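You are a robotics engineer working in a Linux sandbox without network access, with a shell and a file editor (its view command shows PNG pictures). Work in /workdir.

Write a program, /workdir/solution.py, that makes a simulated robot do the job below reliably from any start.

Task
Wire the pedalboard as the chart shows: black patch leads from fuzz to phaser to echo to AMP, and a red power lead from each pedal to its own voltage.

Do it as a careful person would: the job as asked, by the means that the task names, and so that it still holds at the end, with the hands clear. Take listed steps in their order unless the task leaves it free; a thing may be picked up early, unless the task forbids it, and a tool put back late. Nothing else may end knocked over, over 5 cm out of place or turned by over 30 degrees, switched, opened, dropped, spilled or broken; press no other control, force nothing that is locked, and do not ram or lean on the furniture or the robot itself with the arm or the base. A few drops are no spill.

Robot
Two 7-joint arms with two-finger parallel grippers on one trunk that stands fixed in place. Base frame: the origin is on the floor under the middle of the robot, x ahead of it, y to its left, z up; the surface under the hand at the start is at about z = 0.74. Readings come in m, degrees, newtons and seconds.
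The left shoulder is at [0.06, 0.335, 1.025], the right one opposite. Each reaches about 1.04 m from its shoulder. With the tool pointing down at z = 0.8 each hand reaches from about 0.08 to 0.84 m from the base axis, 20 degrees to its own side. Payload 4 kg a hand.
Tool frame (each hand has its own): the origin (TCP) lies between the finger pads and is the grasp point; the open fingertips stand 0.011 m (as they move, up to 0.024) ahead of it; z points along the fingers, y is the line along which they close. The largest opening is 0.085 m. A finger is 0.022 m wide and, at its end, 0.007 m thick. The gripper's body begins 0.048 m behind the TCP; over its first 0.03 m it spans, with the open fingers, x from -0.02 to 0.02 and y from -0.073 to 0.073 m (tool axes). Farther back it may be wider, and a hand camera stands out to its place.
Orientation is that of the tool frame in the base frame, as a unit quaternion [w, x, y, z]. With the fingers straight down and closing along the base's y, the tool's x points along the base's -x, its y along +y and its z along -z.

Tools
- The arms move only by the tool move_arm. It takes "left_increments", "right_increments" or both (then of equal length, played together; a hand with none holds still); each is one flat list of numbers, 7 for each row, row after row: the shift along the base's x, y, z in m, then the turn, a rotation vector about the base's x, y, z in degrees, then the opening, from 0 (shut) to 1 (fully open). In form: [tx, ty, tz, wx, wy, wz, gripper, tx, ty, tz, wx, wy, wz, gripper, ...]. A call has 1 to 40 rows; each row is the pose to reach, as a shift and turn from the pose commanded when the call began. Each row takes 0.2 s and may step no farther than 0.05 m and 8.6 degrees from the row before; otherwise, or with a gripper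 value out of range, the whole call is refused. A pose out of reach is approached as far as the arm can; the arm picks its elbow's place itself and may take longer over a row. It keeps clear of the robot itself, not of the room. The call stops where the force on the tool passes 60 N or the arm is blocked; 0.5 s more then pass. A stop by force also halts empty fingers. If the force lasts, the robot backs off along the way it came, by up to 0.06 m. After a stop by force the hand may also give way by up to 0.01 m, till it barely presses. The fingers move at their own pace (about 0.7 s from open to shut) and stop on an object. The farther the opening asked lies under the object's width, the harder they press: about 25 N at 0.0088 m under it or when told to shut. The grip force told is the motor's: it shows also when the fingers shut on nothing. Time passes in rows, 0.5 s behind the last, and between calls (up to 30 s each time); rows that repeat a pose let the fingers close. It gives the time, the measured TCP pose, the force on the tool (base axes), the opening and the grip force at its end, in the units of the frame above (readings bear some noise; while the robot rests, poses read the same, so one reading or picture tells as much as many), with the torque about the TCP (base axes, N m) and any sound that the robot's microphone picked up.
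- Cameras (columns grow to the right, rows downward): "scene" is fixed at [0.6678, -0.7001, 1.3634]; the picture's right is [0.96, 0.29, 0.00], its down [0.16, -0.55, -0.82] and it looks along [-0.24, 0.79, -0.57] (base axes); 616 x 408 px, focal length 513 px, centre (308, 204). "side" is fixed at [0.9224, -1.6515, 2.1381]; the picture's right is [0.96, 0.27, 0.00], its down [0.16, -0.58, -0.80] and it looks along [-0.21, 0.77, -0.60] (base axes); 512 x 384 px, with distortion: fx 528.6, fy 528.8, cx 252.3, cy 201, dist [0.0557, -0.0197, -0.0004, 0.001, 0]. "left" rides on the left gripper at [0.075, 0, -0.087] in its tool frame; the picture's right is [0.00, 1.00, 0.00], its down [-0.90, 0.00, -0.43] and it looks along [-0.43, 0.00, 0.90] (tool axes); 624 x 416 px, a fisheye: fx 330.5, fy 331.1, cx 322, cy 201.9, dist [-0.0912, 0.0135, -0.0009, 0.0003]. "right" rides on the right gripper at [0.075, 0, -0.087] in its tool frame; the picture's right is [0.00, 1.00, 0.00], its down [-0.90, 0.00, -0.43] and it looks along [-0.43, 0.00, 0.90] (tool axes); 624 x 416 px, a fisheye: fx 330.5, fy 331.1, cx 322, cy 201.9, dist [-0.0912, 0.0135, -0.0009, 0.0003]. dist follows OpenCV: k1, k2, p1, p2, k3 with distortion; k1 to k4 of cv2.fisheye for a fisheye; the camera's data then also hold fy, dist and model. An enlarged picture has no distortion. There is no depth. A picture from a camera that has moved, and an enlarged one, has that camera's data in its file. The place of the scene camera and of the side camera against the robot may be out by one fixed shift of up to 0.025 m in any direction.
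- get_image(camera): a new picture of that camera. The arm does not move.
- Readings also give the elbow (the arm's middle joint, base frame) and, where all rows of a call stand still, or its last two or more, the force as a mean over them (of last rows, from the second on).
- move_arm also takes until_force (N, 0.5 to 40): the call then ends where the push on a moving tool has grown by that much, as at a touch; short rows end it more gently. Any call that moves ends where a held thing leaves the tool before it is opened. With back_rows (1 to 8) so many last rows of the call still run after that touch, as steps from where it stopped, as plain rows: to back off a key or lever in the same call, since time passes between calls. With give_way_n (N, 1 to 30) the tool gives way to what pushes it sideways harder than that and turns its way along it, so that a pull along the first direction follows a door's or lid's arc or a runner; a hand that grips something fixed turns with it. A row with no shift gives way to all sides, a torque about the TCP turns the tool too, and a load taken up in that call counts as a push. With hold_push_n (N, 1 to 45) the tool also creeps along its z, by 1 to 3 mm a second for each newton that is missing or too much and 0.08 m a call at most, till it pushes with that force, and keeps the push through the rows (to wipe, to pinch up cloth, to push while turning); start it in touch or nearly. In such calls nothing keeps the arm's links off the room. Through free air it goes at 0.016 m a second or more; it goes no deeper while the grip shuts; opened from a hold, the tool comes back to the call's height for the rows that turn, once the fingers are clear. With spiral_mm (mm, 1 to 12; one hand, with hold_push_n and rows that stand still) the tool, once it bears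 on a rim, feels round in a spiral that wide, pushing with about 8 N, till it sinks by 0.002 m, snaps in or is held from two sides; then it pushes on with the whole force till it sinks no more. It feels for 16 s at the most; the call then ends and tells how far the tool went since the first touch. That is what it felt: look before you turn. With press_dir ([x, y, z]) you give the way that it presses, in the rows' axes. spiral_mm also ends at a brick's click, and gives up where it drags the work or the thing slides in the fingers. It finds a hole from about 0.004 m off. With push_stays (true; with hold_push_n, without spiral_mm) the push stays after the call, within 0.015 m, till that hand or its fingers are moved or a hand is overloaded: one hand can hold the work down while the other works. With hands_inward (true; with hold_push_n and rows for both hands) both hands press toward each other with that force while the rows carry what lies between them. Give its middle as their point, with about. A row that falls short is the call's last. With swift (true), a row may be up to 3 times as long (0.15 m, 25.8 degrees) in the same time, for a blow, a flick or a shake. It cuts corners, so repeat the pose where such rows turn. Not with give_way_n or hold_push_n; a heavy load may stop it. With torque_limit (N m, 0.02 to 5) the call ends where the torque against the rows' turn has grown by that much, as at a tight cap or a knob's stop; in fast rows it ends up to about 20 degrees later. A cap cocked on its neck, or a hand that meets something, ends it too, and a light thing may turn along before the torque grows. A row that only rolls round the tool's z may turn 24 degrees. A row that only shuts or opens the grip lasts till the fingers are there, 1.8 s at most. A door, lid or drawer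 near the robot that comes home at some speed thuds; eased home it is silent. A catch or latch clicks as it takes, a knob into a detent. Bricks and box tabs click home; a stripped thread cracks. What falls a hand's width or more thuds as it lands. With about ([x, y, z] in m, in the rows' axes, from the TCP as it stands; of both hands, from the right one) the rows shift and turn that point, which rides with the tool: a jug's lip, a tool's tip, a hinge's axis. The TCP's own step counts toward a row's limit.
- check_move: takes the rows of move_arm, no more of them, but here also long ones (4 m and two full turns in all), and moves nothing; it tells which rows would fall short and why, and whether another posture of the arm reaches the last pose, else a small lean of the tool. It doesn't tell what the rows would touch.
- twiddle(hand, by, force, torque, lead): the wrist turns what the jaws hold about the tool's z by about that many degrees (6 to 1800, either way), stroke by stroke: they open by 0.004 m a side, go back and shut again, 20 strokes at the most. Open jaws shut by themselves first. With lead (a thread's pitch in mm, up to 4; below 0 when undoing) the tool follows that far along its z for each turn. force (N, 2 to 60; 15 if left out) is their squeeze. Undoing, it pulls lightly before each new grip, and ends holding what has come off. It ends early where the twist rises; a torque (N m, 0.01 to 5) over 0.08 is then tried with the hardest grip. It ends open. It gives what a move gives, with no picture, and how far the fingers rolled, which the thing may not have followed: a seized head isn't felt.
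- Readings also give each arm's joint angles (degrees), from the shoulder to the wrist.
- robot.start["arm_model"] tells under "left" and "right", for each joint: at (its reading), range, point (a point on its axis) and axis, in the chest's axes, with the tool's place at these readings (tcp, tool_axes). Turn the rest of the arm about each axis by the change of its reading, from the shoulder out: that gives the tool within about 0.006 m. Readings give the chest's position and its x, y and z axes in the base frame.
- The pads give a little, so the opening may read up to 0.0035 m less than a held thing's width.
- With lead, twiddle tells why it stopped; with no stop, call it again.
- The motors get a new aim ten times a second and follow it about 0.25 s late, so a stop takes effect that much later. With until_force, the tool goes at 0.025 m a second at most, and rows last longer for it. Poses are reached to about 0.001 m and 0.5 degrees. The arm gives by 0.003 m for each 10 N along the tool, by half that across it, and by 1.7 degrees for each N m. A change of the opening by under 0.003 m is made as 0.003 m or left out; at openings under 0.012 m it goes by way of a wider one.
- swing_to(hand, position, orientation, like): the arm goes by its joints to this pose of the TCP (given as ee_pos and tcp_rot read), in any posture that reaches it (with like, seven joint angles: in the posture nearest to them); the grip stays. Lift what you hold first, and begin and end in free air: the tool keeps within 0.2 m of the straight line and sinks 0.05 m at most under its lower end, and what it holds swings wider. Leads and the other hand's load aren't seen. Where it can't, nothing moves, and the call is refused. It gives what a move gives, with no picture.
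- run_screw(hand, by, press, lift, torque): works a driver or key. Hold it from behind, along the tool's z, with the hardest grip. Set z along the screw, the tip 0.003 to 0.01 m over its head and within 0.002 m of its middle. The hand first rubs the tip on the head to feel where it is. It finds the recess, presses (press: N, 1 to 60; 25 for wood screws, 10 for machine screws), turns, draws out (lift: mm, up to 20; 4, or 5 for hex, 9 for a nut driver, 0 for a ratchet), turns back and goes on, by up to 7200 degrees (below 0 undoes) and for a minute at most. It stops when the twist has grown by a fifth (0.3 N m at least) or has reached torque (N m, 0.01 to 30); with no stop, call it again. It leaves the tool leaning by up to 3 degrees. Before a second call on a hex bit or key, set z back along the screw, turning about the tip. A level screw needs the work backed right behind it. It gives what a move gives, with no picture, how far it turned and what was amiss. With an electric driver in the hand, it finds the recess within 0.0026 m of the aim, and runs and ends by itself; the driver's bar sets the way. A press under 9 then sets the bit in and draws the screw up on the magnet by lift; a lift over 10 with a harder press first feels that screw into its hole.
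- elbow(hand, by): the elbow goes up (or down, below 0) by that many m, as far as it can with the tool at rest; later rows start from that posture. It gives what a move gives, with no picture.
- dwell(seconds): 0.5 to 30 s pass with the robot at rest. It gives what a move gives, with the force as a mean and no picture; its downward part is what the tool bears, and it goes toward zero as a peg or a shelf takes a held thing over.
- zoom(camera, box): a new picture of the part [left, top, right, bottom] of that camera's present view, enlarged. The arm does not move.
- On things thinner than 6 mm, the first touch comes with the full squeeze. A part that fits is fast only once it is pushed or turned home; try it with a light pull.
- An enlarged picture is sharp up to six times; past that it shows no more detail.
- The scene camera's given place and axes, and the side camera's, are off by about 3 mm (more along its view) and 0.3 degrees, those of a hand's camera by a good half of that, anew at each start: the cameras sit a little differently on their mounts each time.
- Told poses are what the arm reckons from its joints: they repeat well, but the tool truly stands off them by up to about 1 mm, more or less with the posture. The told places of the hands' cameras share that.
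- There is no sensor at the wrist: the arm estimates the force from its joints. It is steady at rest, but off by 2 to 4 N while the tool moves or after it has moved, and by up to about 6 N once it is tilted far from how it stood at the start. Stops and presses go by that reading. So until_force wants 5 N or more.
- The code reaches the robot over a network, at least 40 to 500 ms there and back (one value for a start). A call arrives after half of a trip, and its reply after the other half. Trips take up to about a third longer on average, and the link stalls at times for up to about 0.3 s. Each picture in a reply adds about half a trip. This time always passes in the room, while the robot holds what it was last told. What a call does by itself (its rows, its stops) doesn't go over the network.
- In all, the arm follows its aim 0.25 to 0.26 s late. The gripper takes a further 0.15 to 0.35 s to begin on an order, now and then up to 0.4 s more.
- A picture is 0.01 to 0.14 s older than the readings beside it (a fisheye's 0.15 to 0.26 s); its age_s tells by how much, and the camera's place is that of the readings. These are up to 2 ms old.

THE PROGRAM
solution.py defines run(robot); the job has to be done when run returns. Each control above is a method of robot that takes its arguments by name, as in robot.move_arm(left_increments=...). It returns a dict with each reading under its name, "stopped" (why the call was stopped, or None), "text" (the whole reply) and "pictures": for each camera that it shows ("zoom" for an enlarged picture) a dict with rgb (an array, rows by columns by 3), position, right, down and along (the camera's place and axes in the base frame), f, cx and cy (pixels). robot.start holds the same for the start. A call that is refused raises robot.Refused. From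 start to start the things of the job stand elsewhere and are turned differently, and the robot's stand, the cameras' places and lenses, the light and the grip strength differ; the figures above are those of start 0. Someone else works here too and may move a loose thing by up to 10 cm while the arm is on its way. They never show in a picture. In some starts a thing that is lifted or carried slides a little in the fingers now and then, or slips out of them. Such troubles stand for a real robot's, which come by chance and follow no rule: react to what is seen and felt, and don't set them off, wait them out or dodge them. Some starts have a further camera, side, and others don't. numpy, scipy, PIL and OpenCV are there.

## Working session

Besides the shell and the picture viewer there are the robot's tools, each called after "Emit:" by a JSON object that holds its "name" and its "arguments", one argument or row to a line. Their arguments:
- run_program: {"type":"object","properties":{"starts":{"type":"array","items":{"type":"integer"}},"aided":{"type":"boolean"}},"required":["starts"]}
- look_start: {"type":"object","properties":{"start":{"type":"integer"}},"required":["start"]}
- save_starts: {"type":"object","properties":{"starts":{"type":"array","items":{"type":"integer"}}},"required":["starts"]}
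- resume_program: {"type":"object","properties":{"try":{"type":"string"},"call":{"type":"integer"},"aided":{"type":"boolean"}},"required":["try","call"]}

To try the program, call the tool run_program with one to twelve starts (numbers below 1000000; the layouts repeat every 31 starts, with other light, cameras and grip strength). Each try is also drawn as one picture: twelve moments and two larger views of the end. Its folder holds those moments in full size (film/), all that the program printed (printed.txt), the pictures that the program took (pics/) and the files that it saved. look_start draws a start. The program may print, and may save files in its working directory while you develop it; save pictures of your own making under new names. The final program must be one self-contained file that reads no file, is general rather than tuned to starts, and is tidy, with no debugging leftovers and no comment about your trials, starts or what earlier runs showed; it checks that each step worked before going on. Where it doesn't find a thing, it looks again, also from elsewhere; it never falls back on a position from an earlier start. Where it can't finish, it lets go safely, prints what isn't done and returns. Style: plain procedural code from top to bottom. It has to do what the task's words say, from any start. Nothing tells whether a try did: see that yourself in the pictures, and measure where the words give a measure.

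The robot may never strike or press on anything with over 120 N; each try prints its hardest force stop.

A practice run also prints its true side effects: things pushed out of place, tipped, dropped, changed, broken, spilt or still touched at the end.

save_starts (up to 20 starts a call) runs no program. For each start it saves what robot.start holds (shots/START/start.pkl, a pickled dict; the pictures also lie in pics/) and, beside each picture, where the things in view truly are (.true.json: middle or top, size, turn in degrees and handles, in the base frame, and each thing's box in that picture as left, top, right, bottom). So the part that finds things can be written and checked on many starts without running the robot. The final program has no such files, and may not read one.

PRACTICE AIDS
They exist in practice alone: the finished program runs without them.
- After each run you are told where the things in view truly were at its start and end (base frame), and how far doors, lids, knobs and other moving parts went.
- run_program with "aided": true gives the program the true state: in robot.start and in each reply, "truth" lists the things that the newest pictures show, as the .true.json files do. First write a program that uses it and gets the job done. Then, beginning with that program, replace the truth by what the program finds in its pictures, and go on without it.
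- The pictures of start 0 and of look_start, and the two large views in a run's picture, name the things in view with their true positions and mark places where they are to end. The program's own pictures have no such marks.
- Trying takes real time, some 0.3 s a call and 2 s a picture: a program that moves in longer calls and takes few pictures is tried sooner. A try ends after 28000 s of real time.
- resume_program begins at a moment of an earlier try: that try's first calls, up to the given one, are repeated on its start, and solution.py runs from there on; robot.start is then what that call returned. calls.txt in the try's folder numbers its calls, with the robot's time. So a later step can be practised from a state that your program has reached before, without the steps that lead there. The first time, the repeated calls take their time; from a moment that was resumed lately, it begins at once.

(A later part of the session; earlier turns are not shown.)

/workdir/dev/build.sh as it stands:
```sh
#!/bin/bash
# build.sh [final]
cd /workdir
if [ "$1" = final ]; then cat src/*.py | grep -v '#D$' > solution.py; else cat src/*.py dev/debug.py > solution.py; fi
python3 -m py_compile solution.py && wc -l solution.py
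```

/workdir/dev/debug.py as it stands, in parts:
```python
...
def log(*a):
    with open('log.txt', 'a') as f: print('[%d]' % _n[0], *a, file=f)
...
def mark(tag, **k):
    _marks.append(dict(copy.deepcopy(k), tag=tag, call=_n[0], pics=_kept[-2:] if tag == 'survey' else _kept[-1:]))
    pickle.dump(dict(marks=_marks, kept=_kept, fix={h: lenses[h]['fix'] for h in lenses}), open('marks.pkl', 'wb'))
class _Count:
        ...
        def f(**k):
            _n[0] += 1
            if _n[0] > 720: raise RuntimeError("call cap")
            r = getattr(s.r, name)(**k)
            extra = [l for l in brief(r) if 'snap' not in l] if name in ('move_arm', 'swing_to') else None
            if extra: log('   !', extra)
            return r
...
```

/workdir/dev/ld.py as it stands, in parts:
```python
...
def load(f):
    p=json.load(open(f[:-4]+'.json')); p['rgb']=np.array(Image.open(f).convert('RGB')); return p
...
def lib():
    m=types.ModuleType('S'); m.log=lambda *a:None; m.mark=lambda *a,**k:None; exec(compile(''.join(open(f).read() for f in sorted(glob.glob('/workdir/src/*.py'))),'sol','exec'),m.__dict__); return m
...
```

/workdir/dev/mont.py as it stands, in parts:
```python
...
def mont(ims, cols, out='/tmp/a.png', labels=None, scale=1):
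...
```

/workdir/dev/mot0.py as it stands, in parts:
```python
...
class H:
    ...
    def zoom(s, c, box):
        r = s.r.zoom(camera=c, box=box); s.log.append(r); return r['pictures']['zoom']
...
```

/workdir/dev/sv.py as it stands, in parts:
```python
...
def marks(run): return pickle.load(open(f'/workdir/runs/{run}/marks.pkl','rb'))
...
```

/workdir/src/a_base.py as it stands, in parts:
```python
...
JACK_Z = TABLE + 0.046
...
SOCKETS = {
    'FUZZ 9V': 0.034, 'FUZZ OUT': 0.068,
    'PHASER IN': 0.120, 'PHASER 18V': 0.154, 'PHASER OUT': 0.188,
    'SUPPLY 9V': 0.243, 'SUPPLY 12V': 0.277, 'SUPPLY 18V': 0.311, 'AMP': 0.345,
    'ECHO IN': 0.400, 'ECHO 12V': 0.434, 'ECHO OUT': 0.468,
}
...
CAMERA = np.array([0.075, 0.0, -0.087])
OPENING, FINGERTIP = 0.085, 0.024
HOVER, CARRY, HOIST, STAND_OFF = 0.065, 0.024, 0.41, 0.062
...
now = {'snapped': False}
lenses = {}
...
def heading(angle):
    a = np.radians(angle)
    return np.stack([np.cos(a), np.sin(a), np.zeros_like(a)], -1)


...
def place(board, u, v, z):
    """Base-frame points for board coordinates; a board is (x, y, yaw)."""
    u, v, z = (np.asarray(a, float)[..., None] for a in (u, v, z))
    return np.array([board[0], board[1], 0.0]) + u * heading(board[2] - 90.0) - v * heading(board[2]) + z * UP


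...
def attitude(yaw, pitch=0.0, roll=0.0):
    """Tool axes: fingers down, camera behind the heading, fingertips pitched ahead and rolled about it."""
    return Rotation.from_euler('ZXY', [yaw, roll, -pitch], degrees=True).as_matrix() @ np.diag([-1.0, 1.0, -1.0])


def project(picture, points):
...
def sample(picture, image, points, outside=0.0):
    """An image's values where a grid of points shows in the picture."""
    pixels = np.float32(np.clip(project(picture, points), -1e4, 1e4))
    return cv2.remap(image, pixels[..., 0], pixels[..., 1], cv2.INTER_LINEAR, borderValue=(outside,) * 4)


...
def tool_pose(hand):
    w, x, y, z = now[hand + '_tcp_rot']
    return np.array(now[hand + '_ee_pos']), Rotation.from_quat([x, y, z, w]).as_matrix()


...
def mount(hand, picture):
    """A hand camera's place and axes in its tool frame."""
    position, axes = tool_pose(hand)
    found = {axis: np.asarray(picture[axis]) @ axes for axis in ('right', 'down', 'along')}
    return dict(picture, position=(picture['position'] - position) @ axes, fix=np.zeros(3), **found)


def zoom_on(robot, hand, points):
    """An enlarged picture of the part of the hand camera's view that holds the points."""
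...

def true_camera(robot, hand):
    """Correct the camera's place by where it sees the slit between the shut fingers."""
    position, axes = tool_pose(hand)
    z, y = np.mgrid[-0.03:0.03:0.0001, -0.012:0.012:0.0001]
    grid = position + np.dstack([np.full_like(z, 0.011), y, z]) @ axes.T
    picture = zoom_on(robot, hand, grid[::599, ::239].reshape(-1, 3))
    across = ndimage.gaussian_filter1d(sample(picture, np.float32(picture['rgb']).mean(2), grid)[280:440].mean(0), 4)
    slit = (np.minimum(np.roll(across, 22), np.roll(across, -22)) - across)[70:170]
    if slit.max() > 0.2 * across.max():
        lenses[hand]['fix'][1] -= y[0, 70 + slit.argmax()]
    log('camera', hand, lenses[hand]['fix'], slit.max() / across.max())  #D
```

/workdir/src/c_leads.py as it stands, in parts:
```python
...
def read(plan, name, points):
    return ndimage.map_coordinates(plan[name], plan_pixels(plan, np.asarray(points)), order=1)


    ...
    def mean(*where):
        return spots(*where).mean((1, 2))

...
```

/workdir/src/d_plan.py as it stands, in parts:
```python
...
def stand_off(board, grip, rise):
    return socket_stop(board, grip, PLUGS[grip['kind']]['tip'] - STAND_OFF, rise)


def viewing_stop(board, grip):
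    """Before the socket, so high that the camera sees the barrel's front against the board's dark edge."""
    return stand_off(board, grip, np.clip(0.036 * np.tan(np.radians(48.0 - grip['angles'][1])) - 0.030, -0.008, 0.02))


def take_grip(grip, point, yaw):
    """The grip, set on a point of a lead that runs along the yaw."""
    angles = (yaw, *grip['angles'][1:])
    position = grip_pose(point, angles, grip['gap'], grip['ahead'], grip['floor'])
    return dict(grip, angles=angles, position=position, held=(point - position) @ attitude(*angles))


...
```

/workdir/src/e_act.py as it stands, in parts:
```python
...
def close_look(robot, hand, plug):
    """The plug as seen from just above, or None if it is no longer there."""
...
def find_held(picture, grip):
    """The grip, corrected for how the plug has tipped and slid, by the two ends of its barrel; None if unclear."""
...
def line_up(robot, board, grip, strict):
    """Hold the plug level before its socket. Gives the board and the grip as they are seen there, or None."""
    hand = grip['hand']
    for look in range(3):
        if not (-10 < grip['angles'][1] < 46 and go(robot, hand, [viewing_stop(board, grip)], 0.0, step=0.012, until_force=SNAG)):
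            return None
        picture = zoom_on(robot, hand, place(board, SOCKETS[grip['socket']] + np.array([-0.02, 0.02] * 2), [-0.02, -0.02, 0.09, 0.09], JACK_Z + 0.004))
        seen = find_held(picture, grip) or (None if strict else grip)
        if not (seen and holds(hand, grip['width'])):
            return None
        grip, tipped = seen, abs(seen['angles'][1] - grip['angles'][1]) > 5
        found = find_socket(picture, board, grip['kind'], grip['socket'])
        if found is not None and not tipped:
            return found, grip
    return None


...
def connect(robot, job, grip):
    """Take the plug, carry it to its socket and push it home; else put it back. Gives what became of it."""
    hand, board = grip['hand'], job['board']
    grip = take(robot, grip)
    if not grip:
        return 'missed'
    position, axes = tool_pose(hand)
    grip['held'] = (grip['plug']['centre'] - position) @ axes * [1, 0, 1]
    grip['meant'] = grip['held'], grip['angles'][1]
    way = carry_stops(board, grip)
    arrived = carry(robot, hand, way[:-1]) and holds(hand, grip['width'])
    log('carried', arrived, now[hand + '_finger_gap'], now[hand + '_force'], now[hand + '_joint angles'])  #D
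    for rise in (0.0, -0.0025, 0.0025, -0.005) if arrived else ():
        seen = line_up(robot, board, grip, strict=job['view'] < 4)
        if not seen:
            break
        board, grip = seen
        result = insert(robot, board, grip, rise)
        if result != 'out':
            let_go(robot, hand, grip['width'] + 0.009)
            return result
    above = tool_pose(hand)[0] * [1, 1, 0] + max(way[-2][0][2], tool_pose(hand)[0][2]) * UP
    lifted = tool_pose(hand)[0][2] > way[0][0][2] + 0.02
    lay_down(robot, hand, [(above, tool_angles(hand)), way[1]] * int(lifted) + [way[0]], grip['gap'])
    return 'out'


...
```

View /tmp/a.png

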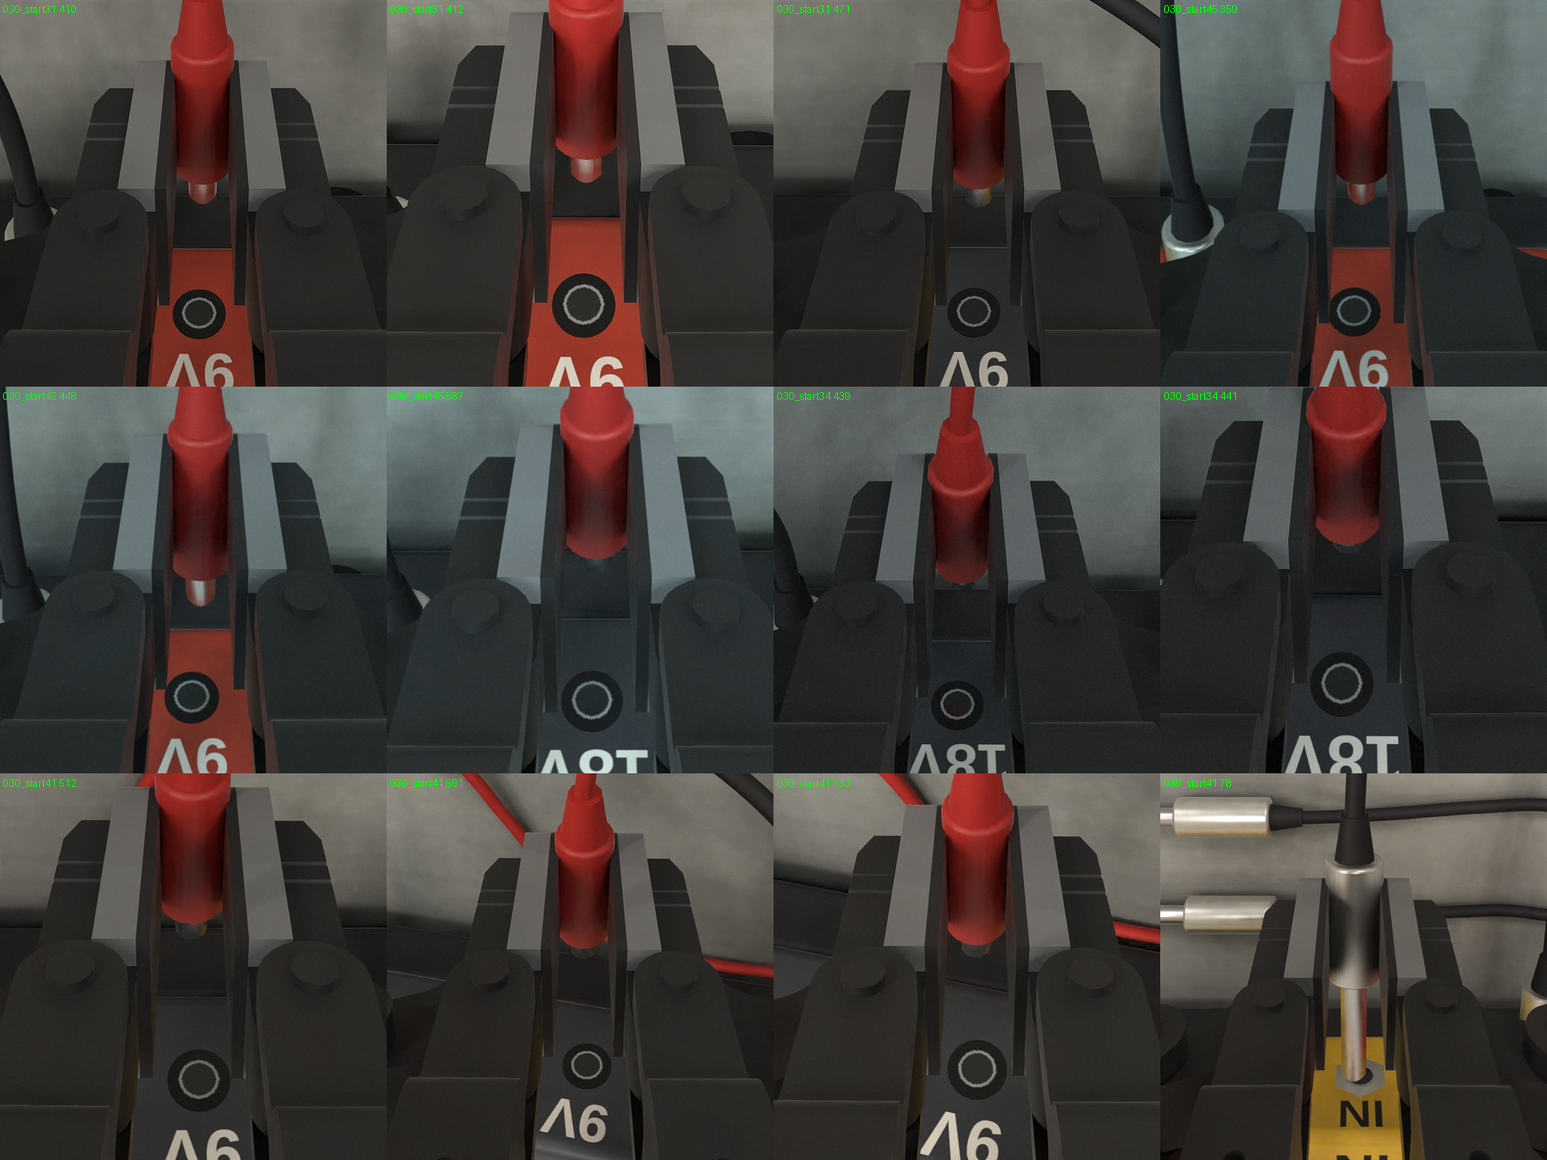

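```bash
cd /workdir/dev; cat > hs7.py <<'E'
"""in-hand estimates against truth; hs7.py RUNGLOB [all]"""
from sv import *
import re
S=lib(); got=[]; S.log=lambda *a:got.append(a)
def cases(pat):
  for d in sorted(glob.glob(f'/workdir/runs/{pat}')):
    run=d.split('/')[-1]; M=marks(run); K={k['call']:i for i,k in enumerate(M['kept'])}; SV=[m for m in M['marks'] if m['tag']=='survey']
    fs=sorted(glob.glob(d+'/pics/*zoom.png'),key=lambda f:int(f.split('/')[-1].split('_')[0]))
    HM={m['call']:m for m in M['marks'] if m['tag']=='held'}
    for l in open(d+'/log.txt'):
        m=re.match(r'\[(\d+)\] (try|held) (.*)',l)
        if not m: continue
        n=int(m[1])
        if m[2]=='try': socket=' '.join(m[3].split('[')[0].split()[1:]); meant=None; kind='power' if socket.endswith('V') else 'patch'; continue
        k=M['kept'][K[n]]; pos,ax=k['tool']; board=[s for s in SV if s['call']<n][-1]['board']; h=S.heading(board[2])
        if n in HM: meant=HM[n]['meant']
        if meant is None:
            pitch=np.degrees(np.arcsin(ax[:,2]@h))
            c=S.place(board,S.SOCKETS[socket],0.062,S.JACK_Z+np.clip(0.036*np.tan(np.radians(48-pitch))-0.03,-0.008,0.02)); meant=((c-pos)@ax*[1,0,1],pitch)
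        ahead,aside,up=S.attitude(0.0,meant[1])@ax.T; c=pos+ax@meant[0]
        T=[t for t in k['truth'] or [] if t['name']==kind+' plug' and np.linalg.norm(np.array(t['centre'])-c)<0.025]; tr=None
        if T:
            t=min(T,key=lambda t:np.linalg.norm(np.array(t['centre'])-c)); dd=np.array(t['centre'])-c
            tr=((dd@ahead-(0.01 if kind=='patch' else 0))*1000,dd@up*1000,90-t['tilt']+np.degrees(np.arcsin(ahead[2])))
        yield dict(run=run,call=n,kind=kind,socket=socket,meant=meant,pic=k,file=fs[K[n]],truth=tr,board=board,logged=m[3])
if __name__=='__main__':
  for kind in S.PLUGS:
    E=[]; out=[]
    for c in cases(sys.argv[1]):
        if c['kind']!=kind: continue
        pic=dict(c['pic'],rgb=np.array(Image.open(c['file']).convert('RGB'))); S.tool_pose=lambda h:pic['tool']
        S.find_held(pic,dict(kind=kind,hand='right',meant=c['meant'],angles=(0,c['meant'][1],0))); _,s,d,sc,*rest=got[-1]; t=c['truth']
        if t: E.append((s-t[0],d-t[2],sc))
        if 'all' in sys.argv or not t or abs(d-t[2])>4 or abs(s-t[0])>3 or abs(t[2])>5 or sc<0.55:
            out.append(f"{c['run'][9:]}:{c['call']} s{s:.0f} d{d:.0f} {sc:.2f}"+(' / s%.0f z%.0f d%.0f'%t if t else ''))
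    print(kind,len(E),np.percentile(E,[5,25,50,75,95],axis=0).round(2).T.tolist()); print(' | '.join(out))
E
python3 hs7.py '030*'
```

```text
patch 28 [[-1.6, -1.22, -0.34, 0.62, 3.33], [-0.65, -0.0, 0.0, 2.3, 5.26], [0.56, 0.73, 0.83, 0.86, 0.91]]
41:38 s-2 d-2 0.84 / s-1 z-0 d-6 | 41:78 s-2 d6 0.51 / s-0 z-1 d0 | 41:80 s-2 d6 0.56 / s-1 z-0 d0 | 41:204 s-1 d-4 0.72 / s-2 z2 d-6 | 45:33 s2 d0 0.86 / s-1 z1 d-0 | 45:126 s2 d-2 0.87 / s-1 z1 d-1 | 45:231 s4 d0 0.92 / s1 z0 d0
power 44 [[-3.82, -1.32, -0.19, 2.44, 4.97], [0.15, 3.91, 9.48, 12.1, 27.5], [0.24, 0.33, 0.41, 0.63, 0.83]]
31:320 s-1 d10 0.47 | 31:322 s-2 d22 0.22 | 31:350 s-3 d16 0.70 | 31:352 s-3 d22 0.27 | 31:379 s-4 d18 0.67 | 31:381 s-6 d26 0.30 | 31:410 s-2 d10 0.52 / s-2 z-0 d-1 | 31:412 s-4 d28 0.23 / s-2 z0 d-0 | 31:442 s2 d2 0.55 / s-0 z1 d-3 | 31:471 s-0 d8 0.61 / s-1 z0 d-0 | 31:473 s-3 d28 0.23 / s-1 z1 d0 | 31:512 s0 d4 0.62 / s-0 z-0 d-0 | 31:514 s-2 d20 0.24 / s-1 z-0 d1 | 31:590 s-2 d10 0.66 / s-1 z-0 d1 | 31:592 s-4 d28 0.25 / s-1 z-0 d1 | 31:617 s1 d2 0.54 / s-1 z1 d-2 | 31:619 s-1 d26 0.29 / s-1 z2 d-2 | 31:644 s-3 d12 0.50 | 31:646 s-5 d32 0.22 | 31:683 s-2 d8 0.55 | 31:685 s-4 d32 0.21 | 31:714 s-2 d8 0.57 | 31:716 s-4 d28 0.25 | 34:300 s2 d-2 0.82 | 34:349 s0 d0 0.91 | 34:439 s0 d12 0.76 / s1 z4 d14 | 34:441 s-2 d28 0.26 / s1 z3 d14 | 34:526 s1 d6 0.36 / s3 z-0 d0 | 41:389 s-2 d8 0.58 / s-1 z1 d-0 | 41:391 s-3 d22 0.25 / s-2 z1 d-1 | 41:431 s-2 d12 0.58 / s-2 z2 d11 | 41:433 s-4 d26 0.24 / s-2 z3 d11 | 41:471 s-2 d6 0.75 / s-2 z-0 d2 | 41:473 s-3 d6 0.69 / s-2 z0 d1 | 41:512 s-6 d22 0.27 / s-2 z-0 d0 | 41:591 s-4 d10 0.83 / s-2 z2 d9 | 41:593 s-6 d20 0.39 / s-2 z1 d9 | 41:655 s-5 d20 0.51 / s-1 z4 d18 | 41:657 s-6 d22 0.44 / s-1 z3 d18 | 41:703 s-2 d12 0.38 | 45:329 s-4 d16 0.34 / s-6 z-0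 d-1 | 45:359 s-2 d10 0.33 / s-5 z1 d-0 | 45:390 s-3 d12 0.37 / s-4 z-0 d1 | 45:419 s-0 d6 0.42 / s-3 z1 d-2 | 45:448 s1 d4 0.34 / s-5 z2 d-7 | 45:468 s0 d6 0.36 / s-5 z2 d-6 | 45:470 s0 d4 0.40 / s-5 z1 d-6 | 45:472 s0 d4 0.37 / s-5 z2 d-6 | 45:498 s-2 d10 0.35 / s-5 z1 d0 | 45:525 s0 d4 0.56 / s-1 z-0 d-1 | 45:559 s2 d2 0.70 / s-2 z1 d0 | 45:587 s2 d12 0.33 / s-1 z0 d0 | 45:626 s4 d10 0.38 / s0 z1 d0 | 45:665 s3 d12 0.31 / s0 z-0 d0
```

```bash
cd /workdir/dev; cat > tc.py <<'E'
from sv import *
S=lib(); ims=[];lab=[]
for d in sorted(glob.glob('/workdir/runs/0[23]*_start*')):
    run=d.split('/')[-1]
    if run[:3] not in ('024','026','030'): continue
    K=marks(run)['kept']; fs=sorted(glob.glob(d+'/pics/*zoom.png'),key=lambda f:int(f.split('/')[-1].split('_')[0]))
    for k,f in list(zip(K,fs))[:2]:
        pic=dict(k,rgb=np.array(Image.open(f).convert('RGB'))); pos,ax=k['tool']
        z,y=np.mgrid[0.03:-0.03:-0.0002,-0.012:0.012:0.0002]
        im=S.sample(pic,pic['rgb'],pos+np.dstack([np.full_like(z,0.011),y,z])@ax.T); ims.append(np.uint8(np.clip(im*1.5,0,255))); lab.append(run[9:]+k['hand'][0])
mont(ims,12,labels=lab)
E
python3 tc.py; grep -h camera ../runs/030*/log.txt
```

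```text
[3] camera left [0.     0.0005 0.    ] 0.31814086
[8] camera right [ 0.     -0.0009  0.    ] 0.58856916
[3] camera left [ 0.     -0.0012  0.    ] 0.60248464
[8] camera right [0.     0.0008 0.    ] 0.2746852
[3] camera left [0. 0. 0.] 0.5933489
[8] camera right [ 0.     -0.0003  0.    ] 0.24218889
[3] camera left [ 0.     -0.0004  0.    ] 0.4899831
[8] camera right [ 0.     -0.0009  0.    ] 0.5526314
```

View /tmp/a.png

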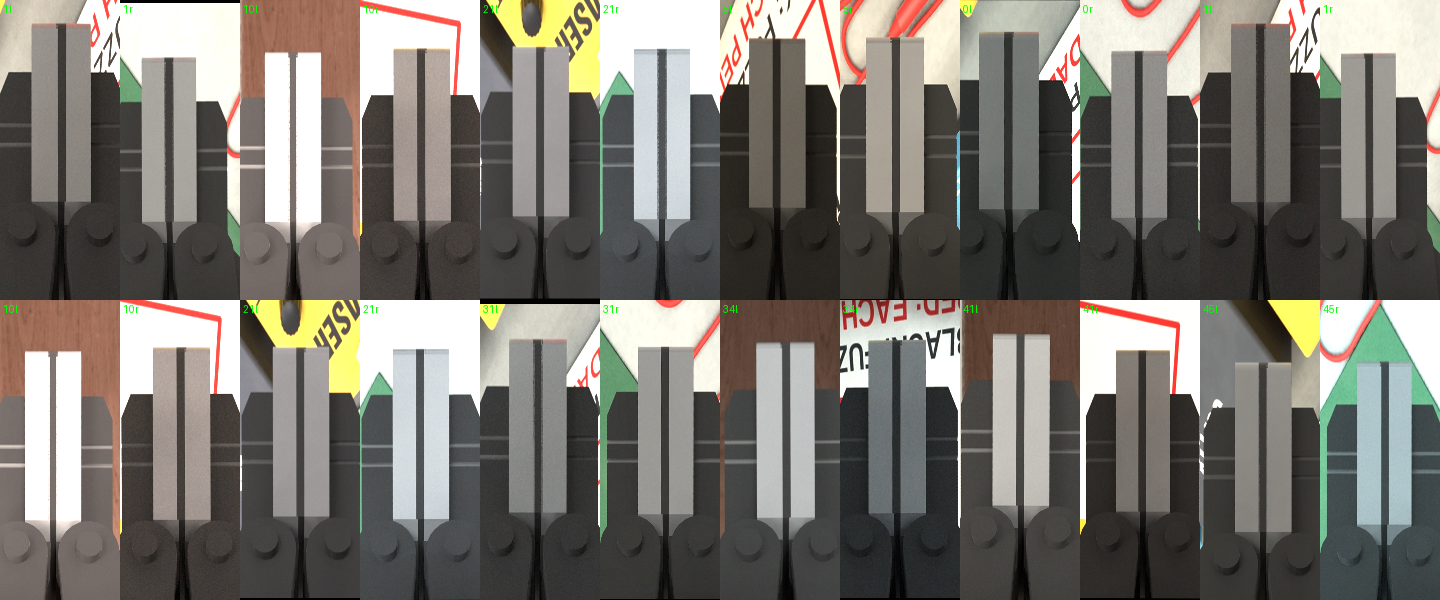

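```bash
cd /workdir; python3 - <<'E'
p='src/a_base.py'; s=open(p).read()
i=s.index('def true_camera')
s=s[:i]+'''def true_camera(robot, hand):
    """Correct the camera's place by where it sees the slit between the shut fingers, and the slit's end."""
    position, axes = tool_pose(hand)
    z, y = np.mgrid[-0.004:0.032:0.0001, -0.012:0.012:0.0001]
    grid = position + np.dstack([np.full_like(z, 0.011), y, z]) @ axes.T
    picture = zoom_on(robot, hand, grid[::len(grid) - 1, ::239].reshape(-1, 3))
    face = ndimage.gaussian_filter1d(sample(picture, np.float32(picture['rgb']).mean(2), grid), 4)
    slit = np.minimum(np.roll(face, 22, 1), np.roll(face, -22, 1)) - face
    column = 70 + slit[:160, 70:170].mean(0).argmax()
    depth = slit[:160, column].mean()
    if depth > 0.15 * face[:160, column + 22].mean():
        end = z[np.cumsum(slit[:, column] - depth / 2).argmax(), 0] - SLIT_END
        lenses[hand]['fix'] -= [0.44 * end, y[0, column], 0.26 * end]
    log('camera', hand, lenses[hand]['fix'], depth / face[:160, column + 22].mean())  #D
'''
s=s.replace("OPENING, FINGERTIP = 0.085, 0.024","OPENING, FINGERTIP, SLIT_END = 0.085, 0.024, 0.021")
open(p,'w').write(s)
E
cd dev; cat > tc2.py <<'E'
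from sv import *
S=lib()
def refix(run):
    d='/workdir/runs/'+run; K=marks(run)['kept']; fs=sorted(glob.glob(d+'/pics/*zoom.png'),key=lambda f:int(f.split('/')[-1].split('_')[0])); out={}
    tp,zo=S.tool_pose,S.zoom_on
    for k,f in list(zip(K,fs))[:2]:
        S.tool_pose=lambda h:k['tool']; S.zoom_on=lambda *a:dict(k,rgb=np.array(Image.open(f).convert('RGB'))); S.lenses[k['hand']]={'fix':np.zeros(3)}
        S.true_camera(None,k['hand']); out[k['hand']]=S.lenses[k['hand']]['fix']
    S.tool_pose,S.zoom_on=tp,zo
    return out
if __name__=='__main__':
  A=[]
  for d in sorted(glob.glob('/workdir/runs/0[23]*_start*')):
    run=d.split('/')[-1]
    if run[:3] not in ('024','026','030'): continue
    new,old=refix(run),marks(run)['fix']; E=[]
    for m in marks(run)['marks']:
        if m['tag']!='close' or m['pics'][0]['hand']!='right': continue
        p=m['pics'][0]; kind=m['plug']['kind']; T=[t for t in p['truth'] or [] if t['name']==kind+' plug' and np.linalg.norm(np.array(t['centre'])-m['seen']['centre'])<0.018 and t['tilt']>86]
        if T and kind=='patch': E.append((m['seen']['centre']-T[0]['centre'])@S.heading(m['seen']['yaw'])*1000+10)
    print(run,{h:np.round(new[h]*1000,1).tolist() for h in new},np.round(old['right'][1]*1000,1),'close err',np.round(np.median(E),1) if E else None,len(E)); A+=list(new.values())
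  print(np.mean(A,0)*1000)
E
python3 tc2.py
```

```text
024_start1 {'left': [-1.9, -0.3, -1.1], 'right': [1.1, 2.3, 0.6]} 2.3 close err 1.6 7
024_start10 {'left': [0.7, 1.5, 0.4], 'right': [0.3, -0.1, 0.2]} -0.1 close err -0.5 4
024_start21 {'left': [0.1, 0.1, 0.1], 'right': [0.4, -0.3, 0.2]} -0.3 close err -0.6 9
024_start5 {'left': [-0.6, 0.8, -0.3], 'right': [-0.7, 0.9, -0.4]} 0.9 close err -0.3 10
026_start0 {'left': [-1.1, 2.4, -0.7], 'right': [0.5, 0.4, 0.3]} 0.4 close err 0.6 14
026_start1 {'left': [-1.9, 0.0, -1.1], 'right': [0.7, 2.2, 0.4]} 2.3 close err 0.9 6
026_start10 {'left': [0.6, 1.5, 0.3], 'right': [0.2, -0.1, 0.1]} -0.1 close err -1.0 4
026_start21 {'left': [0.2, 0.0, 0.1], 'right': [0.4, 0.1, 0.2]} 0.1 close err 0.9 6
030_start31 {'left': [-0.5, 0.5, -0.3], 'right': [0.1, -0.9, 0.1]} -0.9 close err 0.6 7
030_start34 {'left': [-0.2, -1.2, -0.1], 'right': [-0.5, 0.8, -0.3]} 0.8 close err -1.5 6
030_start41 {'left': [-0.9, 0.0, -0.5], 'right': [0.4, -0.3, 0.3]} -0.3 close err 1.2 9
030_start45 {'left': [1.5, -0.4, 0.9], 'right': [1.5, -0.9, 0.9]} -0.9 close err 3.5 6
[0.0165  0.375   0.00975]
```

```bash
cd /workdir/dev; cat > cl2.py <<'E'
from tc2 import *
S.log=lambda *a:None; S.mark=lambda *a,**k:None
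R={k:[] for k in S.PLUGS}
for pat in sys.argv[1:]:
  for d in sorted(glob.glob('/workdir/runs/'+pat)):
    run=d.split('/')[-1]; M=marks(run); new,old=refix(run),M['fix']; K={k['call']:i for i,k in enumerate(M['kept'])}
    fs=sorted(glob.glob(d+'/pics/*zoom.png'),key=lambda f:int(f.split('/')[-1].split('_')[0]))
    for m in M['marks']:
        if m['tag']!='close' or m['call']>720: continue
        p=m['pics'][0]; kind=m['plug']['kind']; T=[t for t in p['truth'] or [] if t['name']==kind+' plug' and np.linalg.norm(np.array(t['centre'])-m['seen']['centre'])<0.018]
        if not T: continue
        pic=dict(p,rgb=np.array(Image.open(fs[K[p['call']]]).convert('RGB')),position=p['position']+p['tool'][1]@(new[p['hand']]-old[p['hand']]))
        S.zoom_on=lambda *a:pic; s=S.close_look(None,p['hand'],m['plug'])
        if s: e=(s['centre']-T[0]['centre'])@S.attitude(s['yaw'])*[-1000,1000,0]+[10*(kind=='patch'),0,0]; R[kind].append((*e[:2],T[0]['tilt'],run[1:3]+run[9:]+':%d'%m['call']))
for k in R:
    A=np.array([r[:2] for r in R[k] if r[2]>85]); print(k,len(A),np.percentile(A,[2,10,50,90,98],axis=0).round(1).T.tolist()); print([(r[3],round(r[0],1),round(r[1],1),r[2]) for r in R[k] if abs(r[0])>3 or abs(r[1])>1.5 or r[2]<=85])
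E
python3 cl2.py '030*' '026*' '024*'
```

```text
patch 92 [[-3.2, -2.2, 0.1, 1.8, 2.9], [-3.7, -1.5, 0.5, 1.9, 3.0]]
[('3031:161', np.float64(2.0), np.float64(-3.9), 90), ('3031:270', np.float64(1.5), np.float64(-4.0), 90), ('3034:16', np.float64(-0.1), np.float64(1.9), 90), ('3034:105', np.float64(-4.0), np.float64(1.1), 90), ('3034:151', np.float64(-0.3), np.float64(1.7), 90), ('3034:240', np.float64(-1.0), np.float64(2.0), 88), ('3041:16', np.float64(0.9), np.float64(2.8), 90), ('3041:67', np.float64(1.1), np.float64(3.6), 89), ('3041:94', np.float64(0.9), np.float64(1.9), 88), ('3041:114', np.float64(0.5), np.float64(4.9), 90), ('3041:177', np.float64(0.6), np.float64(2.6), 90), ('3041:271', np.float64(0.3), np.float64(2.2), 90), ('3041:320', np.float64(2.1), np.float64(2.0), 90), ('3045:61', np.float64(3.2), np.float64(-0.1), 90), ('3045:216', np.float64(-3.1), np.float64(-0.3), 90), ('3045:260', np.float64(4.1), np.float64(-2.9), 90), ('260:49', np.float64(0.7), np.float64(1.9), 90), ('260:190', np.float64(-3.0), np.float64(-1.9), 90), ('260:280', np.float64(-3.6), np.float64(-1.5), 90), ('2610:95', np.float64(-0.9), np.float64(2.1), 90), ('2610:223', np.float64(-0.3), np.float64(-3.7), 90), ('241:14', np.float64(0.7), np.float64(1.7), 90), ('241:28', np.float64(0.9), np.float64(1.0), 83), ('241:144', np.float64(1.3), np.float64(1.1), 83), ('241:511', np.float64(-0.1), np.float64(-1.5), 90), ('2410:73', np.float64(-0.9), np.float64(2.7), 88), ('2410:456', np.float64(0.7), np.float64(-3.4), 90), ('2410:507', np.float64(2.6), np.float64(-4.7), 83), ('2410:649', np.float64(2.6), np.float64(-0.5), 83), ('245:105', np.float64(2.4), np.float64(1.6), 90), ('245:119', np.float64(-0.0), np.float64(0.9), 84), ('245:440', np.float64(0.6), np.float64(-2.6), 90)]
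power 53 [[-2.6, -1.5, 0.2, 2.4, 3.7], [-2.6, -2.1, -0.4, 0.4, 1.0]]
[('3031:394', np.float64(2.2), np.float64(-2.1), 90), ('3031:427', np.float64(2.6), np.float64(-1.8), 90), ('3034:427', np.float64(0.6), np.float64(0.6), 77), ('3034:457', np.float64(0.3), np.float64(0.7), 77), ('3041:407', np.float64(-0.3), np.float64(-0.8), 79), ('3041:583', np.float64(4.0), np.float64(0.8), 82), ('3041:620', np.float64(4.3), np.float64(1.3), 71), ('3041:647', np.float64(3.0), np.float64(1.1), 72), ('3045:316', np.float64(3.3), np.float64(-1.6), 90), ('3045:343', np.float64(3.7), np.float64(-1.6), 90), ('3045:404', np.float64(3.2), np.float64(-0.7), 92), ('3045:432', np.float64(3.9), np.float64(-0.8), 95), ('3045:579', np.float64(2.1), np.float64(-2.2), 90), ('3045:618', np.float64(0.8), np.float64(-1.6), 90), ('3045:641', np.float64(-0.4), np.float64(-2.1), 90), ('241:688', np.float64(-1.8), np.float64(0.2), 78), ('2410:292', np.float64(-0.2), np.float64(-2.5), 90), ('245:523', np.float64(1.9), np.float64(-2.1), 90), ('245:639', np.float64(0.3), np.float64(-1.8), 83), ('245:649', np.float64(0.6), np.float64(-2.6), 89), ('245:672', np.float64(1.5), np.float64(-2.6), 90)]
```

```bash
cd /workdir; python3 - <<'E'
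p='src/e_act.py'; s=open(p).read()
s=s.replace("""        picture = zoom_on(robot, hand, place(board, SOCKETS[grip['socket']] + np.array([-0.02, 0.02] * 2), [-0.02, -0.02, 0.09, 0.09], JACK_Z + 0.004))
""","""        picture = zoom_on(robot, hand, place(board, SOCKETS[grip['socket']], [-0.02, 0.098], [JACK_Z + 0.004, JACK_Z + 0.03]))
        mark('held', meant=grip['meant'])  #D
""")
s=s.replace("strict=job['view'] < 4)","strict=grip['kind'] == 'power' and job['view'] < 4)")
open(p,'w').write(s)
p='src/d_plan.py'; s=open(p).read()
s=s.replace('''    """Before the socket, so high that the camera sees the barrel's front against the board's dark edge."""
    return stand_off(board, grip, np.clip(0.036 * np.tan(np.radians(48.0 - grip['angles'][1])) - 0.030, -0.008, 0.02))''',
'''    """Before the socket, where the barrel's front shows against the board's dark edge but the pin hides nothing."""
    rise = 0.036 * np.tan(np.radians(48.0 - grip['angles'][1])) - 0.030
    return stand_off(board, grip, np.clip(rise, -0.008, 0.02 if grip['kind'] == 'power' else 0.002))''')
open(p,'w').write(s)
E
cd dev; cat > t10.py <<'E'
from sv import *
S=lib(); M=marks('030_start45'); import pickle
st=pickle.load(open('/workdir/shots/14/start.pkl','rb')); S.now.update(st); lens=S.mount('right',st['pictures']['right'])
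b=np.array([0.5,0,0.0])
for kind,sock in (('power','FUZZ 9V'),('patch','AMP')):
  for pitch in (-6,0,8,15,29,45):
    g=dict(kind=kind,socket=sock,angles=(0,pitch,0),gap=0.022,ahead=0.0,floor=0.0007,lean=0); g['ahead']=S.BARREL-0.004-(S.FINGERTIP*np.sin(np.radians(min(pitch,29)))+0.011*np.cos(np.radians(min(pitch,29))))
    g=S.take_grip(g,np.array([0.3,0,S.TABLE+0.006]),0); pos,ang=S.viewing_stop(b,g); ax=S.attitude(*ang)
    px=lambda P:S.project(lens,(P-pos)@ax)[...,1].round()
    c=pos+ax@g['held']
    print(kind,pitch,'box',px(S.place(b,S.SOCKETS[sock],[-0.02,0.098],[S.JACK_Z+0.004,S.JACK_Z+0.03])),'boot',px(c+[-0.031,0,0.006]),'socket top',px(S.place(b,S.SOCKETS[sock],0,S.JACK_Z+0.014)))
E
python3 t10.py
```

```text
power -6 box [363. 171.] boot 182.0 socket top 352.0
power 0 box [365. 193.] boot 190.0 socket top 359.0
power 8 box [361. 232.] boot 198.0 socket top 360.0
power 15 box [355. 271.] boot 204.0 socket top 358.0
power 29 box [325. 314.] boot 219.0 socket top 334.0
power 45 box [287. 347.] boot 236.0 socket top 302.0
patch -6 box [385. 187.] boot 182.0 socket top 377.0
patch 0 box [376. 206.] boot 190.0 socket top 371.0
patch 8 box [361. 232.] boot 198.0 socket top 360.0
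patch 15 box [355. 271.] boot 204.0 socket top 358.0
patch 29 box [325. 314.] boot 219.0 socket top 334.0
patch 45 box [287. 347.] boot 236.0 socket top 302.0
```

```bash
cd /workdir; python3 - <<'E'
p='src/e_act.py'; s=open(p).read()
s=s.replace("""        picture = zoom_on(robot, hand, place(board, SOCKETS[grip['socket']], [-0.02, 0.098], [JACK_Z + 0.004, JACK_Z + 0.03]))
""","""        position, axes = tool_pose(hand)
        tail = position + axes @ (grip['meant'][0] + [0.042, 0.0, 0.0])
        picture = zoom_on(robot, hand, [tail, place(board, SOCKETS[grip['socket']], 0.0, JACK_Z + 0.022)])
""")
open(p,'w').write(s)
E
cd dev; python3 - <<'E'
s=open('t10.py').read()
s=s.replace("px(S.place(b,S.SOCKETS[sock],[-0.02,0.098],[S.JACK_Z+0.004,S.JACK_Z+0.03]))","px(np.array([c+ax@[0.042,0,0],S.place(b,S.SOCKETS[sock],0,S.JACK_Z+0.022)]))")
exec(s)
E
cd ..; dev/build.sh
```

```text
power -6 box [150. 363.] boot 182.0 socket top 352.0
power 0 box [153. 371.] boot 190.0 socket top 359.0
power 8 box [153. 373.] boot 198.0 socket top 360.0
power 15 box [151. 371.] boot 204.0 socket top 358.0
power 29 box [146. 347.] boot 219.0 socket top 334.0
power 45 box [132. 316.] boot 236.0 socket top 302.0
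patch -6 box [150. 389.] boot 182.0 socket top 377.0
patch 0 box [153. 383.] boot 190.0 socket top 371.0
patch 8 box [153. 373.] boot 198.0 socket top 360.0
patch 15 box [151. 371.] boot 204.0 socket top 358.0
patch 29 box [146. 347.] boot 219.0 socket top 334.0
patch 45 box [132. 316.] boot 236.0 socket top 302.0
1491 solution.py
```

Emit:
{"name": "run_program", "arguments": {
  "starts": [45,41,35,38],
  "aided": true
}}

```text
start 45: the program ran to its end; ended at 953 s after 440 calls; force stops 0; side effects: none; picture: runs/031_start45/film.png
truly, at the start (base frame, m): patch lead middle [0.337, 0.071, 0.743]; patch plug middle [0.401, -0.018, 0.746], turned -135.0 degrees; patch plug middle [0.425, 0.007, 0.746], turned -135.0 degrees; patch lead middle [0.362, 0.116, 0.743]; patch plug middle [0.44, 0.04, 0.746], turned -125.0 degrees; patch plug middle [0.46, 0.069, 0.746], turned -125.0 degrees; patch lead middle [0.444, 0.18, 0.743]; patch plug middle [0.513, 0.095, 0.746], turned -132.0 degrees; patch plug middle [0.536, 0.121, 0.746], turned -132.0 degrees; power lead middle [0.64, -0.206, 0.743]; power plug middle [0.565, -0.158, 0.745], turned 66.0 degrees; power plug middle [0.579, -0.126, 0.745], turned -114.0 degrees; power lead middle [0.595, -0.07, 0.743]; power plug middle [0.51, -0.019, 0.745], turned 49.0 degrees; power plug middle [0.533, 0.007, 0.745], turned 49.0 degrees; power lead middle [0.68, -0.071, 0.743]
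truly, at the end (base frame, m): patch lead middle [0.677, -0.053, 0.772]; patch plug middle [0.687, 0.066, 0.786], turned -35.0 degrees; patch plug middle [0.782, -0.012, 0.786], turned -39.0 degrees; patch lead middle [0.591, 0.031, 0.771]; patch plug middle [0.73, 0.032, 0.786], turned -16.0 degrees; patch plug middle [0.564, 0.163, 0.786], turned -33.0 degrees; patch lead middle [0.431, 0.141, 0.77]; patch plug middle [0.47, 0.239, 0.786], turned -33.0 degrees; patch plug middle [0.511, 0.207, 0.786], turned -39.0 degrees; power lead middle [0.637, -0.018, 0.783]; power plug middle [0.75, 0.003, 0.786], turned 141.0 degrees; power plug middle [0.627, 0.1, 0.785], turned -74.0 degrees; power lead middle [0.543, 0.057, 0.776]; power plug middle [0.654, 0.079, 0.785], turned -6.0 degrees; power plug middle [0.531, 0.176, 0.785], turned -53.0 degrees; power lead middle [0.472, 0.125, 0.78]
All six leads are connected.
{'SEATED': 12, 'SHIFT': 1} cpu 99

start 41: the program ran to its end; ended at 1407 s after 636 calls; force stops 0; side effects: none; picture: runs/031_start41/film.png
truly, at the start (base frame, m): patch lead middle [0.262, -0.15, 0.743]; patch plug middle [0.219, -0.25, 0.746], turned 166.0 degrees; patch plug middle [0.253, -0.259, 0.746], turned 166.0 degrees; patch lead middle [0.325, -0.137, 0.743]; patch plug middle [0.302, -0.244, 0.746], turned 177.0 degrees; patch plug middle [0.337, -0.245, 0.746], turned 177.0 degrees; patch lead middle [0.385, -0.115, 0.743]; patch plug middle [0.368, -0.223, 0.746], turned 180.0 degrees; patch plug middle [0.403, -0.223, 0.746], turned 180.0 degrees; power lead middle [0.254, -0.462, 0.743]; power plug middle [0.215, -0.372, 0.745], turned 13.0 degrees; power plug middle [0.249, -0.364, 0.745],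 turned 13.0 degrees; power lead middle [0.333, -0.443, 0.743]; power plug middle [0.301, -0.351, 0.745], turned 11.0 degrees; power plug middle [0.335, -0.344, 0.745], turned -169.0 degrees; power lead middle [0.402, -0.498, 0.742]
truly, at the end (base frame, m): patch lead middle [0.33, -0.455, 0.768]; patch plug middle [0.431, -0.517, 0.786], turned 89.0 degrees; patch plug middle [0.432, -0.394, 0.786], turned 83.0 degrees; patch lead middle [0.357, -0.344, 0.771]; patch plug middle [0.431, -0.238, 0.786], turned 91.0 degrees; patch plug middle [0.431, -0.449, 0.786], turned 85.0 degrees; patch lead middle [0.324, -0.144, 0.77]; patch plug middle [0.429, -0.169, 0.786], turned -49.0 degrees; patch plug middle [0.429, -0.117, 0.786], turned -88.0 degrees; power lead middle [0.342, -0.285, 0.771]; power plug middle [0.421, -0.36, 0.785], turned 140.0 degrees; power plug middle [0.42, -0.204, 0.785], turned 113.0 degrees; power lead middle [0.346, -0.187, 0.763]; power plug middle [0.419, -0.084, 0.786], turned -99.0 degrees; power plug middle [0.421, -0.292, 0.786], turned -93.0 degrees; power lead middle [0.355, -0.399, 0.774]
All six leads are connected.
{'SEATED': 12, 'SHIFT': 4, 'PULL': 1} cpu 125

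start 35: the program ran to its end; ended at 1443 s after 720 calls; force stops 0; side effects: none; picture: runs/031_start35/film.png
truly, at the start (base frame, m): patch lead middle [0.263, -0.125, 0.743]; patch plug middle [0.227, -0.228, 0.746], turned 169.0 degrees; patch plug middle [0.262, -0.234, 0.746], turned 170.0 degrees; patch lead middle [0.313, -0.162, 0.743]; patch plug middle [0.301, -0.27, 0.746], turned -177.0 degrees; patch plug middle [0.336, -0.267, 0.746], turned -177.0 degrees; patch lead middle [0.426, -0.188, 0.743]; patch plug middle [0.417, -0.297, 0.746], turned -175.0 degrees; patch plug middle [0.452, -0.294, 0.746], turned -175.0 degrees; power lead middle [0.222, -0.581, 0.743]; power plug middle [0.236, -0.484, 0.745], turned -19.0 degrees; power plug middle [0.27, -0.495, 0.745], turned -19.0 degrees; power lead middle [0.333, -0.457, 0.745]; power plug middle [0.272, -0.377, 0.745], turned 27.0 degrees; power plug middle [0.304, -0.364, 0.745], turned 25.0 degrees; power lead middle [0.393, -0.51, 0.744]
truly, at the end (base frame, m): patch lead middle [0.187, -0.501, 0.781]; patch plug middle [0.285, -0.572, 0.786], turned 88.0 degrees; patch plug middle [0.29, -0.449, 0.786], turned -72.0 degrees; patch lead middle [0.203, -0.394, 0.787]; patch plug middle [0.293, -0.292, 0.786], turned 89.0 degrees; patch plug middle [0.287, -0.504, 0.786], turned 83.0 degrees; patch lead middle [0.192, -0.198, 0.772]; patch plug middle [0.296, -0.172, 0.786], turned -84.0 degrees; patch plug middle [0.294, -0.224, 0.786], turned -92.0 degrees; power lead middle [0.263, -0.36, 0.771]; power plug middle [0.352, -0.347, 0.745], turned 155.0 degrees; power plug middle [0.282, -0.258, 0.786], turned 91.0 degrees; power lead middle [0.34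, -0.389, 0.743]; power plug middle [0.25, -0.36, 0.746], turned -123.0 degrees; power plug middle [0.26, -0.326, 0.746], turned -125.0 degrees; power lead middle [0.209, -0.246, 0.784]
"solution.py", line 1011, in let_go
    go(robot, hand, [(position * [1, 1, 0] + (TABLE + 0.16) * UP, angles)], gap + 0.012, step=0.03, settle=0)
    ~~^^^^^^^^^^^^^^^^^^^^^^^^^^^^^^^^^^^^^^^^^^^^^^^^^^^^^^^^^^^^^^^^^^^^^^^^^^^^^^^^^^^^^^^^^^^^^^^^^^^^^^^
  File "solution.py", line 173, in go
    reply = note(robot.move_arm(**rows_to(hand, part, gap), **options))
                 ~~~~~~~~~~~~~~^^^^^^^^^^^^^^^^^^^^^^^^^^^^^^^^^^^^^^^
  File "solution.py", line 1479, in f
    if _n[0] > 720: raise RuntimeError("call cap")
                    ^^^^^^^^^^^^^^^^^^^^^^^^^^^^^^
RuntimeError: call cap

{'SEATED': 10, 'SHIFT': 18, 'SUSPECT': 4, 'NOTHING': 14} cpu 237

start 38: the program ran to its end; ended at 1026 s after 478 calls; force stops 0; side effects: none; picture: runs/031_start38/film.png
truly, at the start (base frame, m): patch lead middle [0.326, 0.09, 0.743]; patch plug middle [0.38, -0.004, 0.746], turned -141.0 degrees; patch plug middle [0.407, 0.018, 0.746], turned -141.0 degrees; patch lead middle [0.351, 0.177, 0.743]; patch plug middle [0.409, 0.085, 0.746], turned -138.0 degrees; patch plug middle [0.435, 0.108, 0.746], turned 42.0 degrees; patch lead middle [0.508, 0.179, 0.743]; patch plug middle [0.547, 0.077, 0.746], turned -150.0 degrees; patch plug middle [0.577, 0.094, 0.746], turned -150.0 degrees; power lead middle [0.535, -0.063, 0.743]; power plug middle [0.483, 0.018, 0.745], turned 28.0 degrees; power plug middle [0.514, 0.035, 0.745], turned -151.0 degrees; power lead middle [0.657, -0.138, 0.743]; power plug middle [0.575, -0.083, 0.745], turned 46.0 degrees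; power plug middle [0.599, -0.058, 0.745], turned 46.0 degrees; power lead middle [0.738, -0.109, 0.742]
truly, at the end (base frame, m): patch lead middle [0.608, 0.007, 0.767]; patch plug middle [0.743, -0.002, 0.786], turned -31.0 degrees; patch plug middle [0.588, 0.142, 0.786], turned -38.0 degrees; patch lead middle [0.684, -0.084, 0.775]; patch plug middle [0.703, 0.036, 0.786], turned 103.0 degrees; patch plug middle [0.793, -0.049, 0.786], turned -44.0 degrees; patch lead middle [0.453, 0.127, 0.773]; patch plug middle [0.501, 0.225, 0.786], turned -35.0 degrees; patch plug middle [0.539, 0.189, 0.786], turned -44.0 degrees; power lead middle [0.552, 0.044, 0.766]; power plug middle [0.556, 0.158, 0.786], turned -46.0 degrees; power plug middle [0.671, 0.051, 0.785], turned -52.0 degrees; power lead middle [0.642, -0.044, 0.779]; power plug middle [0.646, 0.074, 0.786], turned -73.0 degrees; power plug middle [0.76, -0.034, 0.786], turned -43.0 degrees; power lead middle [0.497, 0.128, 0.787]
All six leads are connected.
{'SEATED': 12, 'FAILED': 1, 'SHIFT': 3} cpu 123
```

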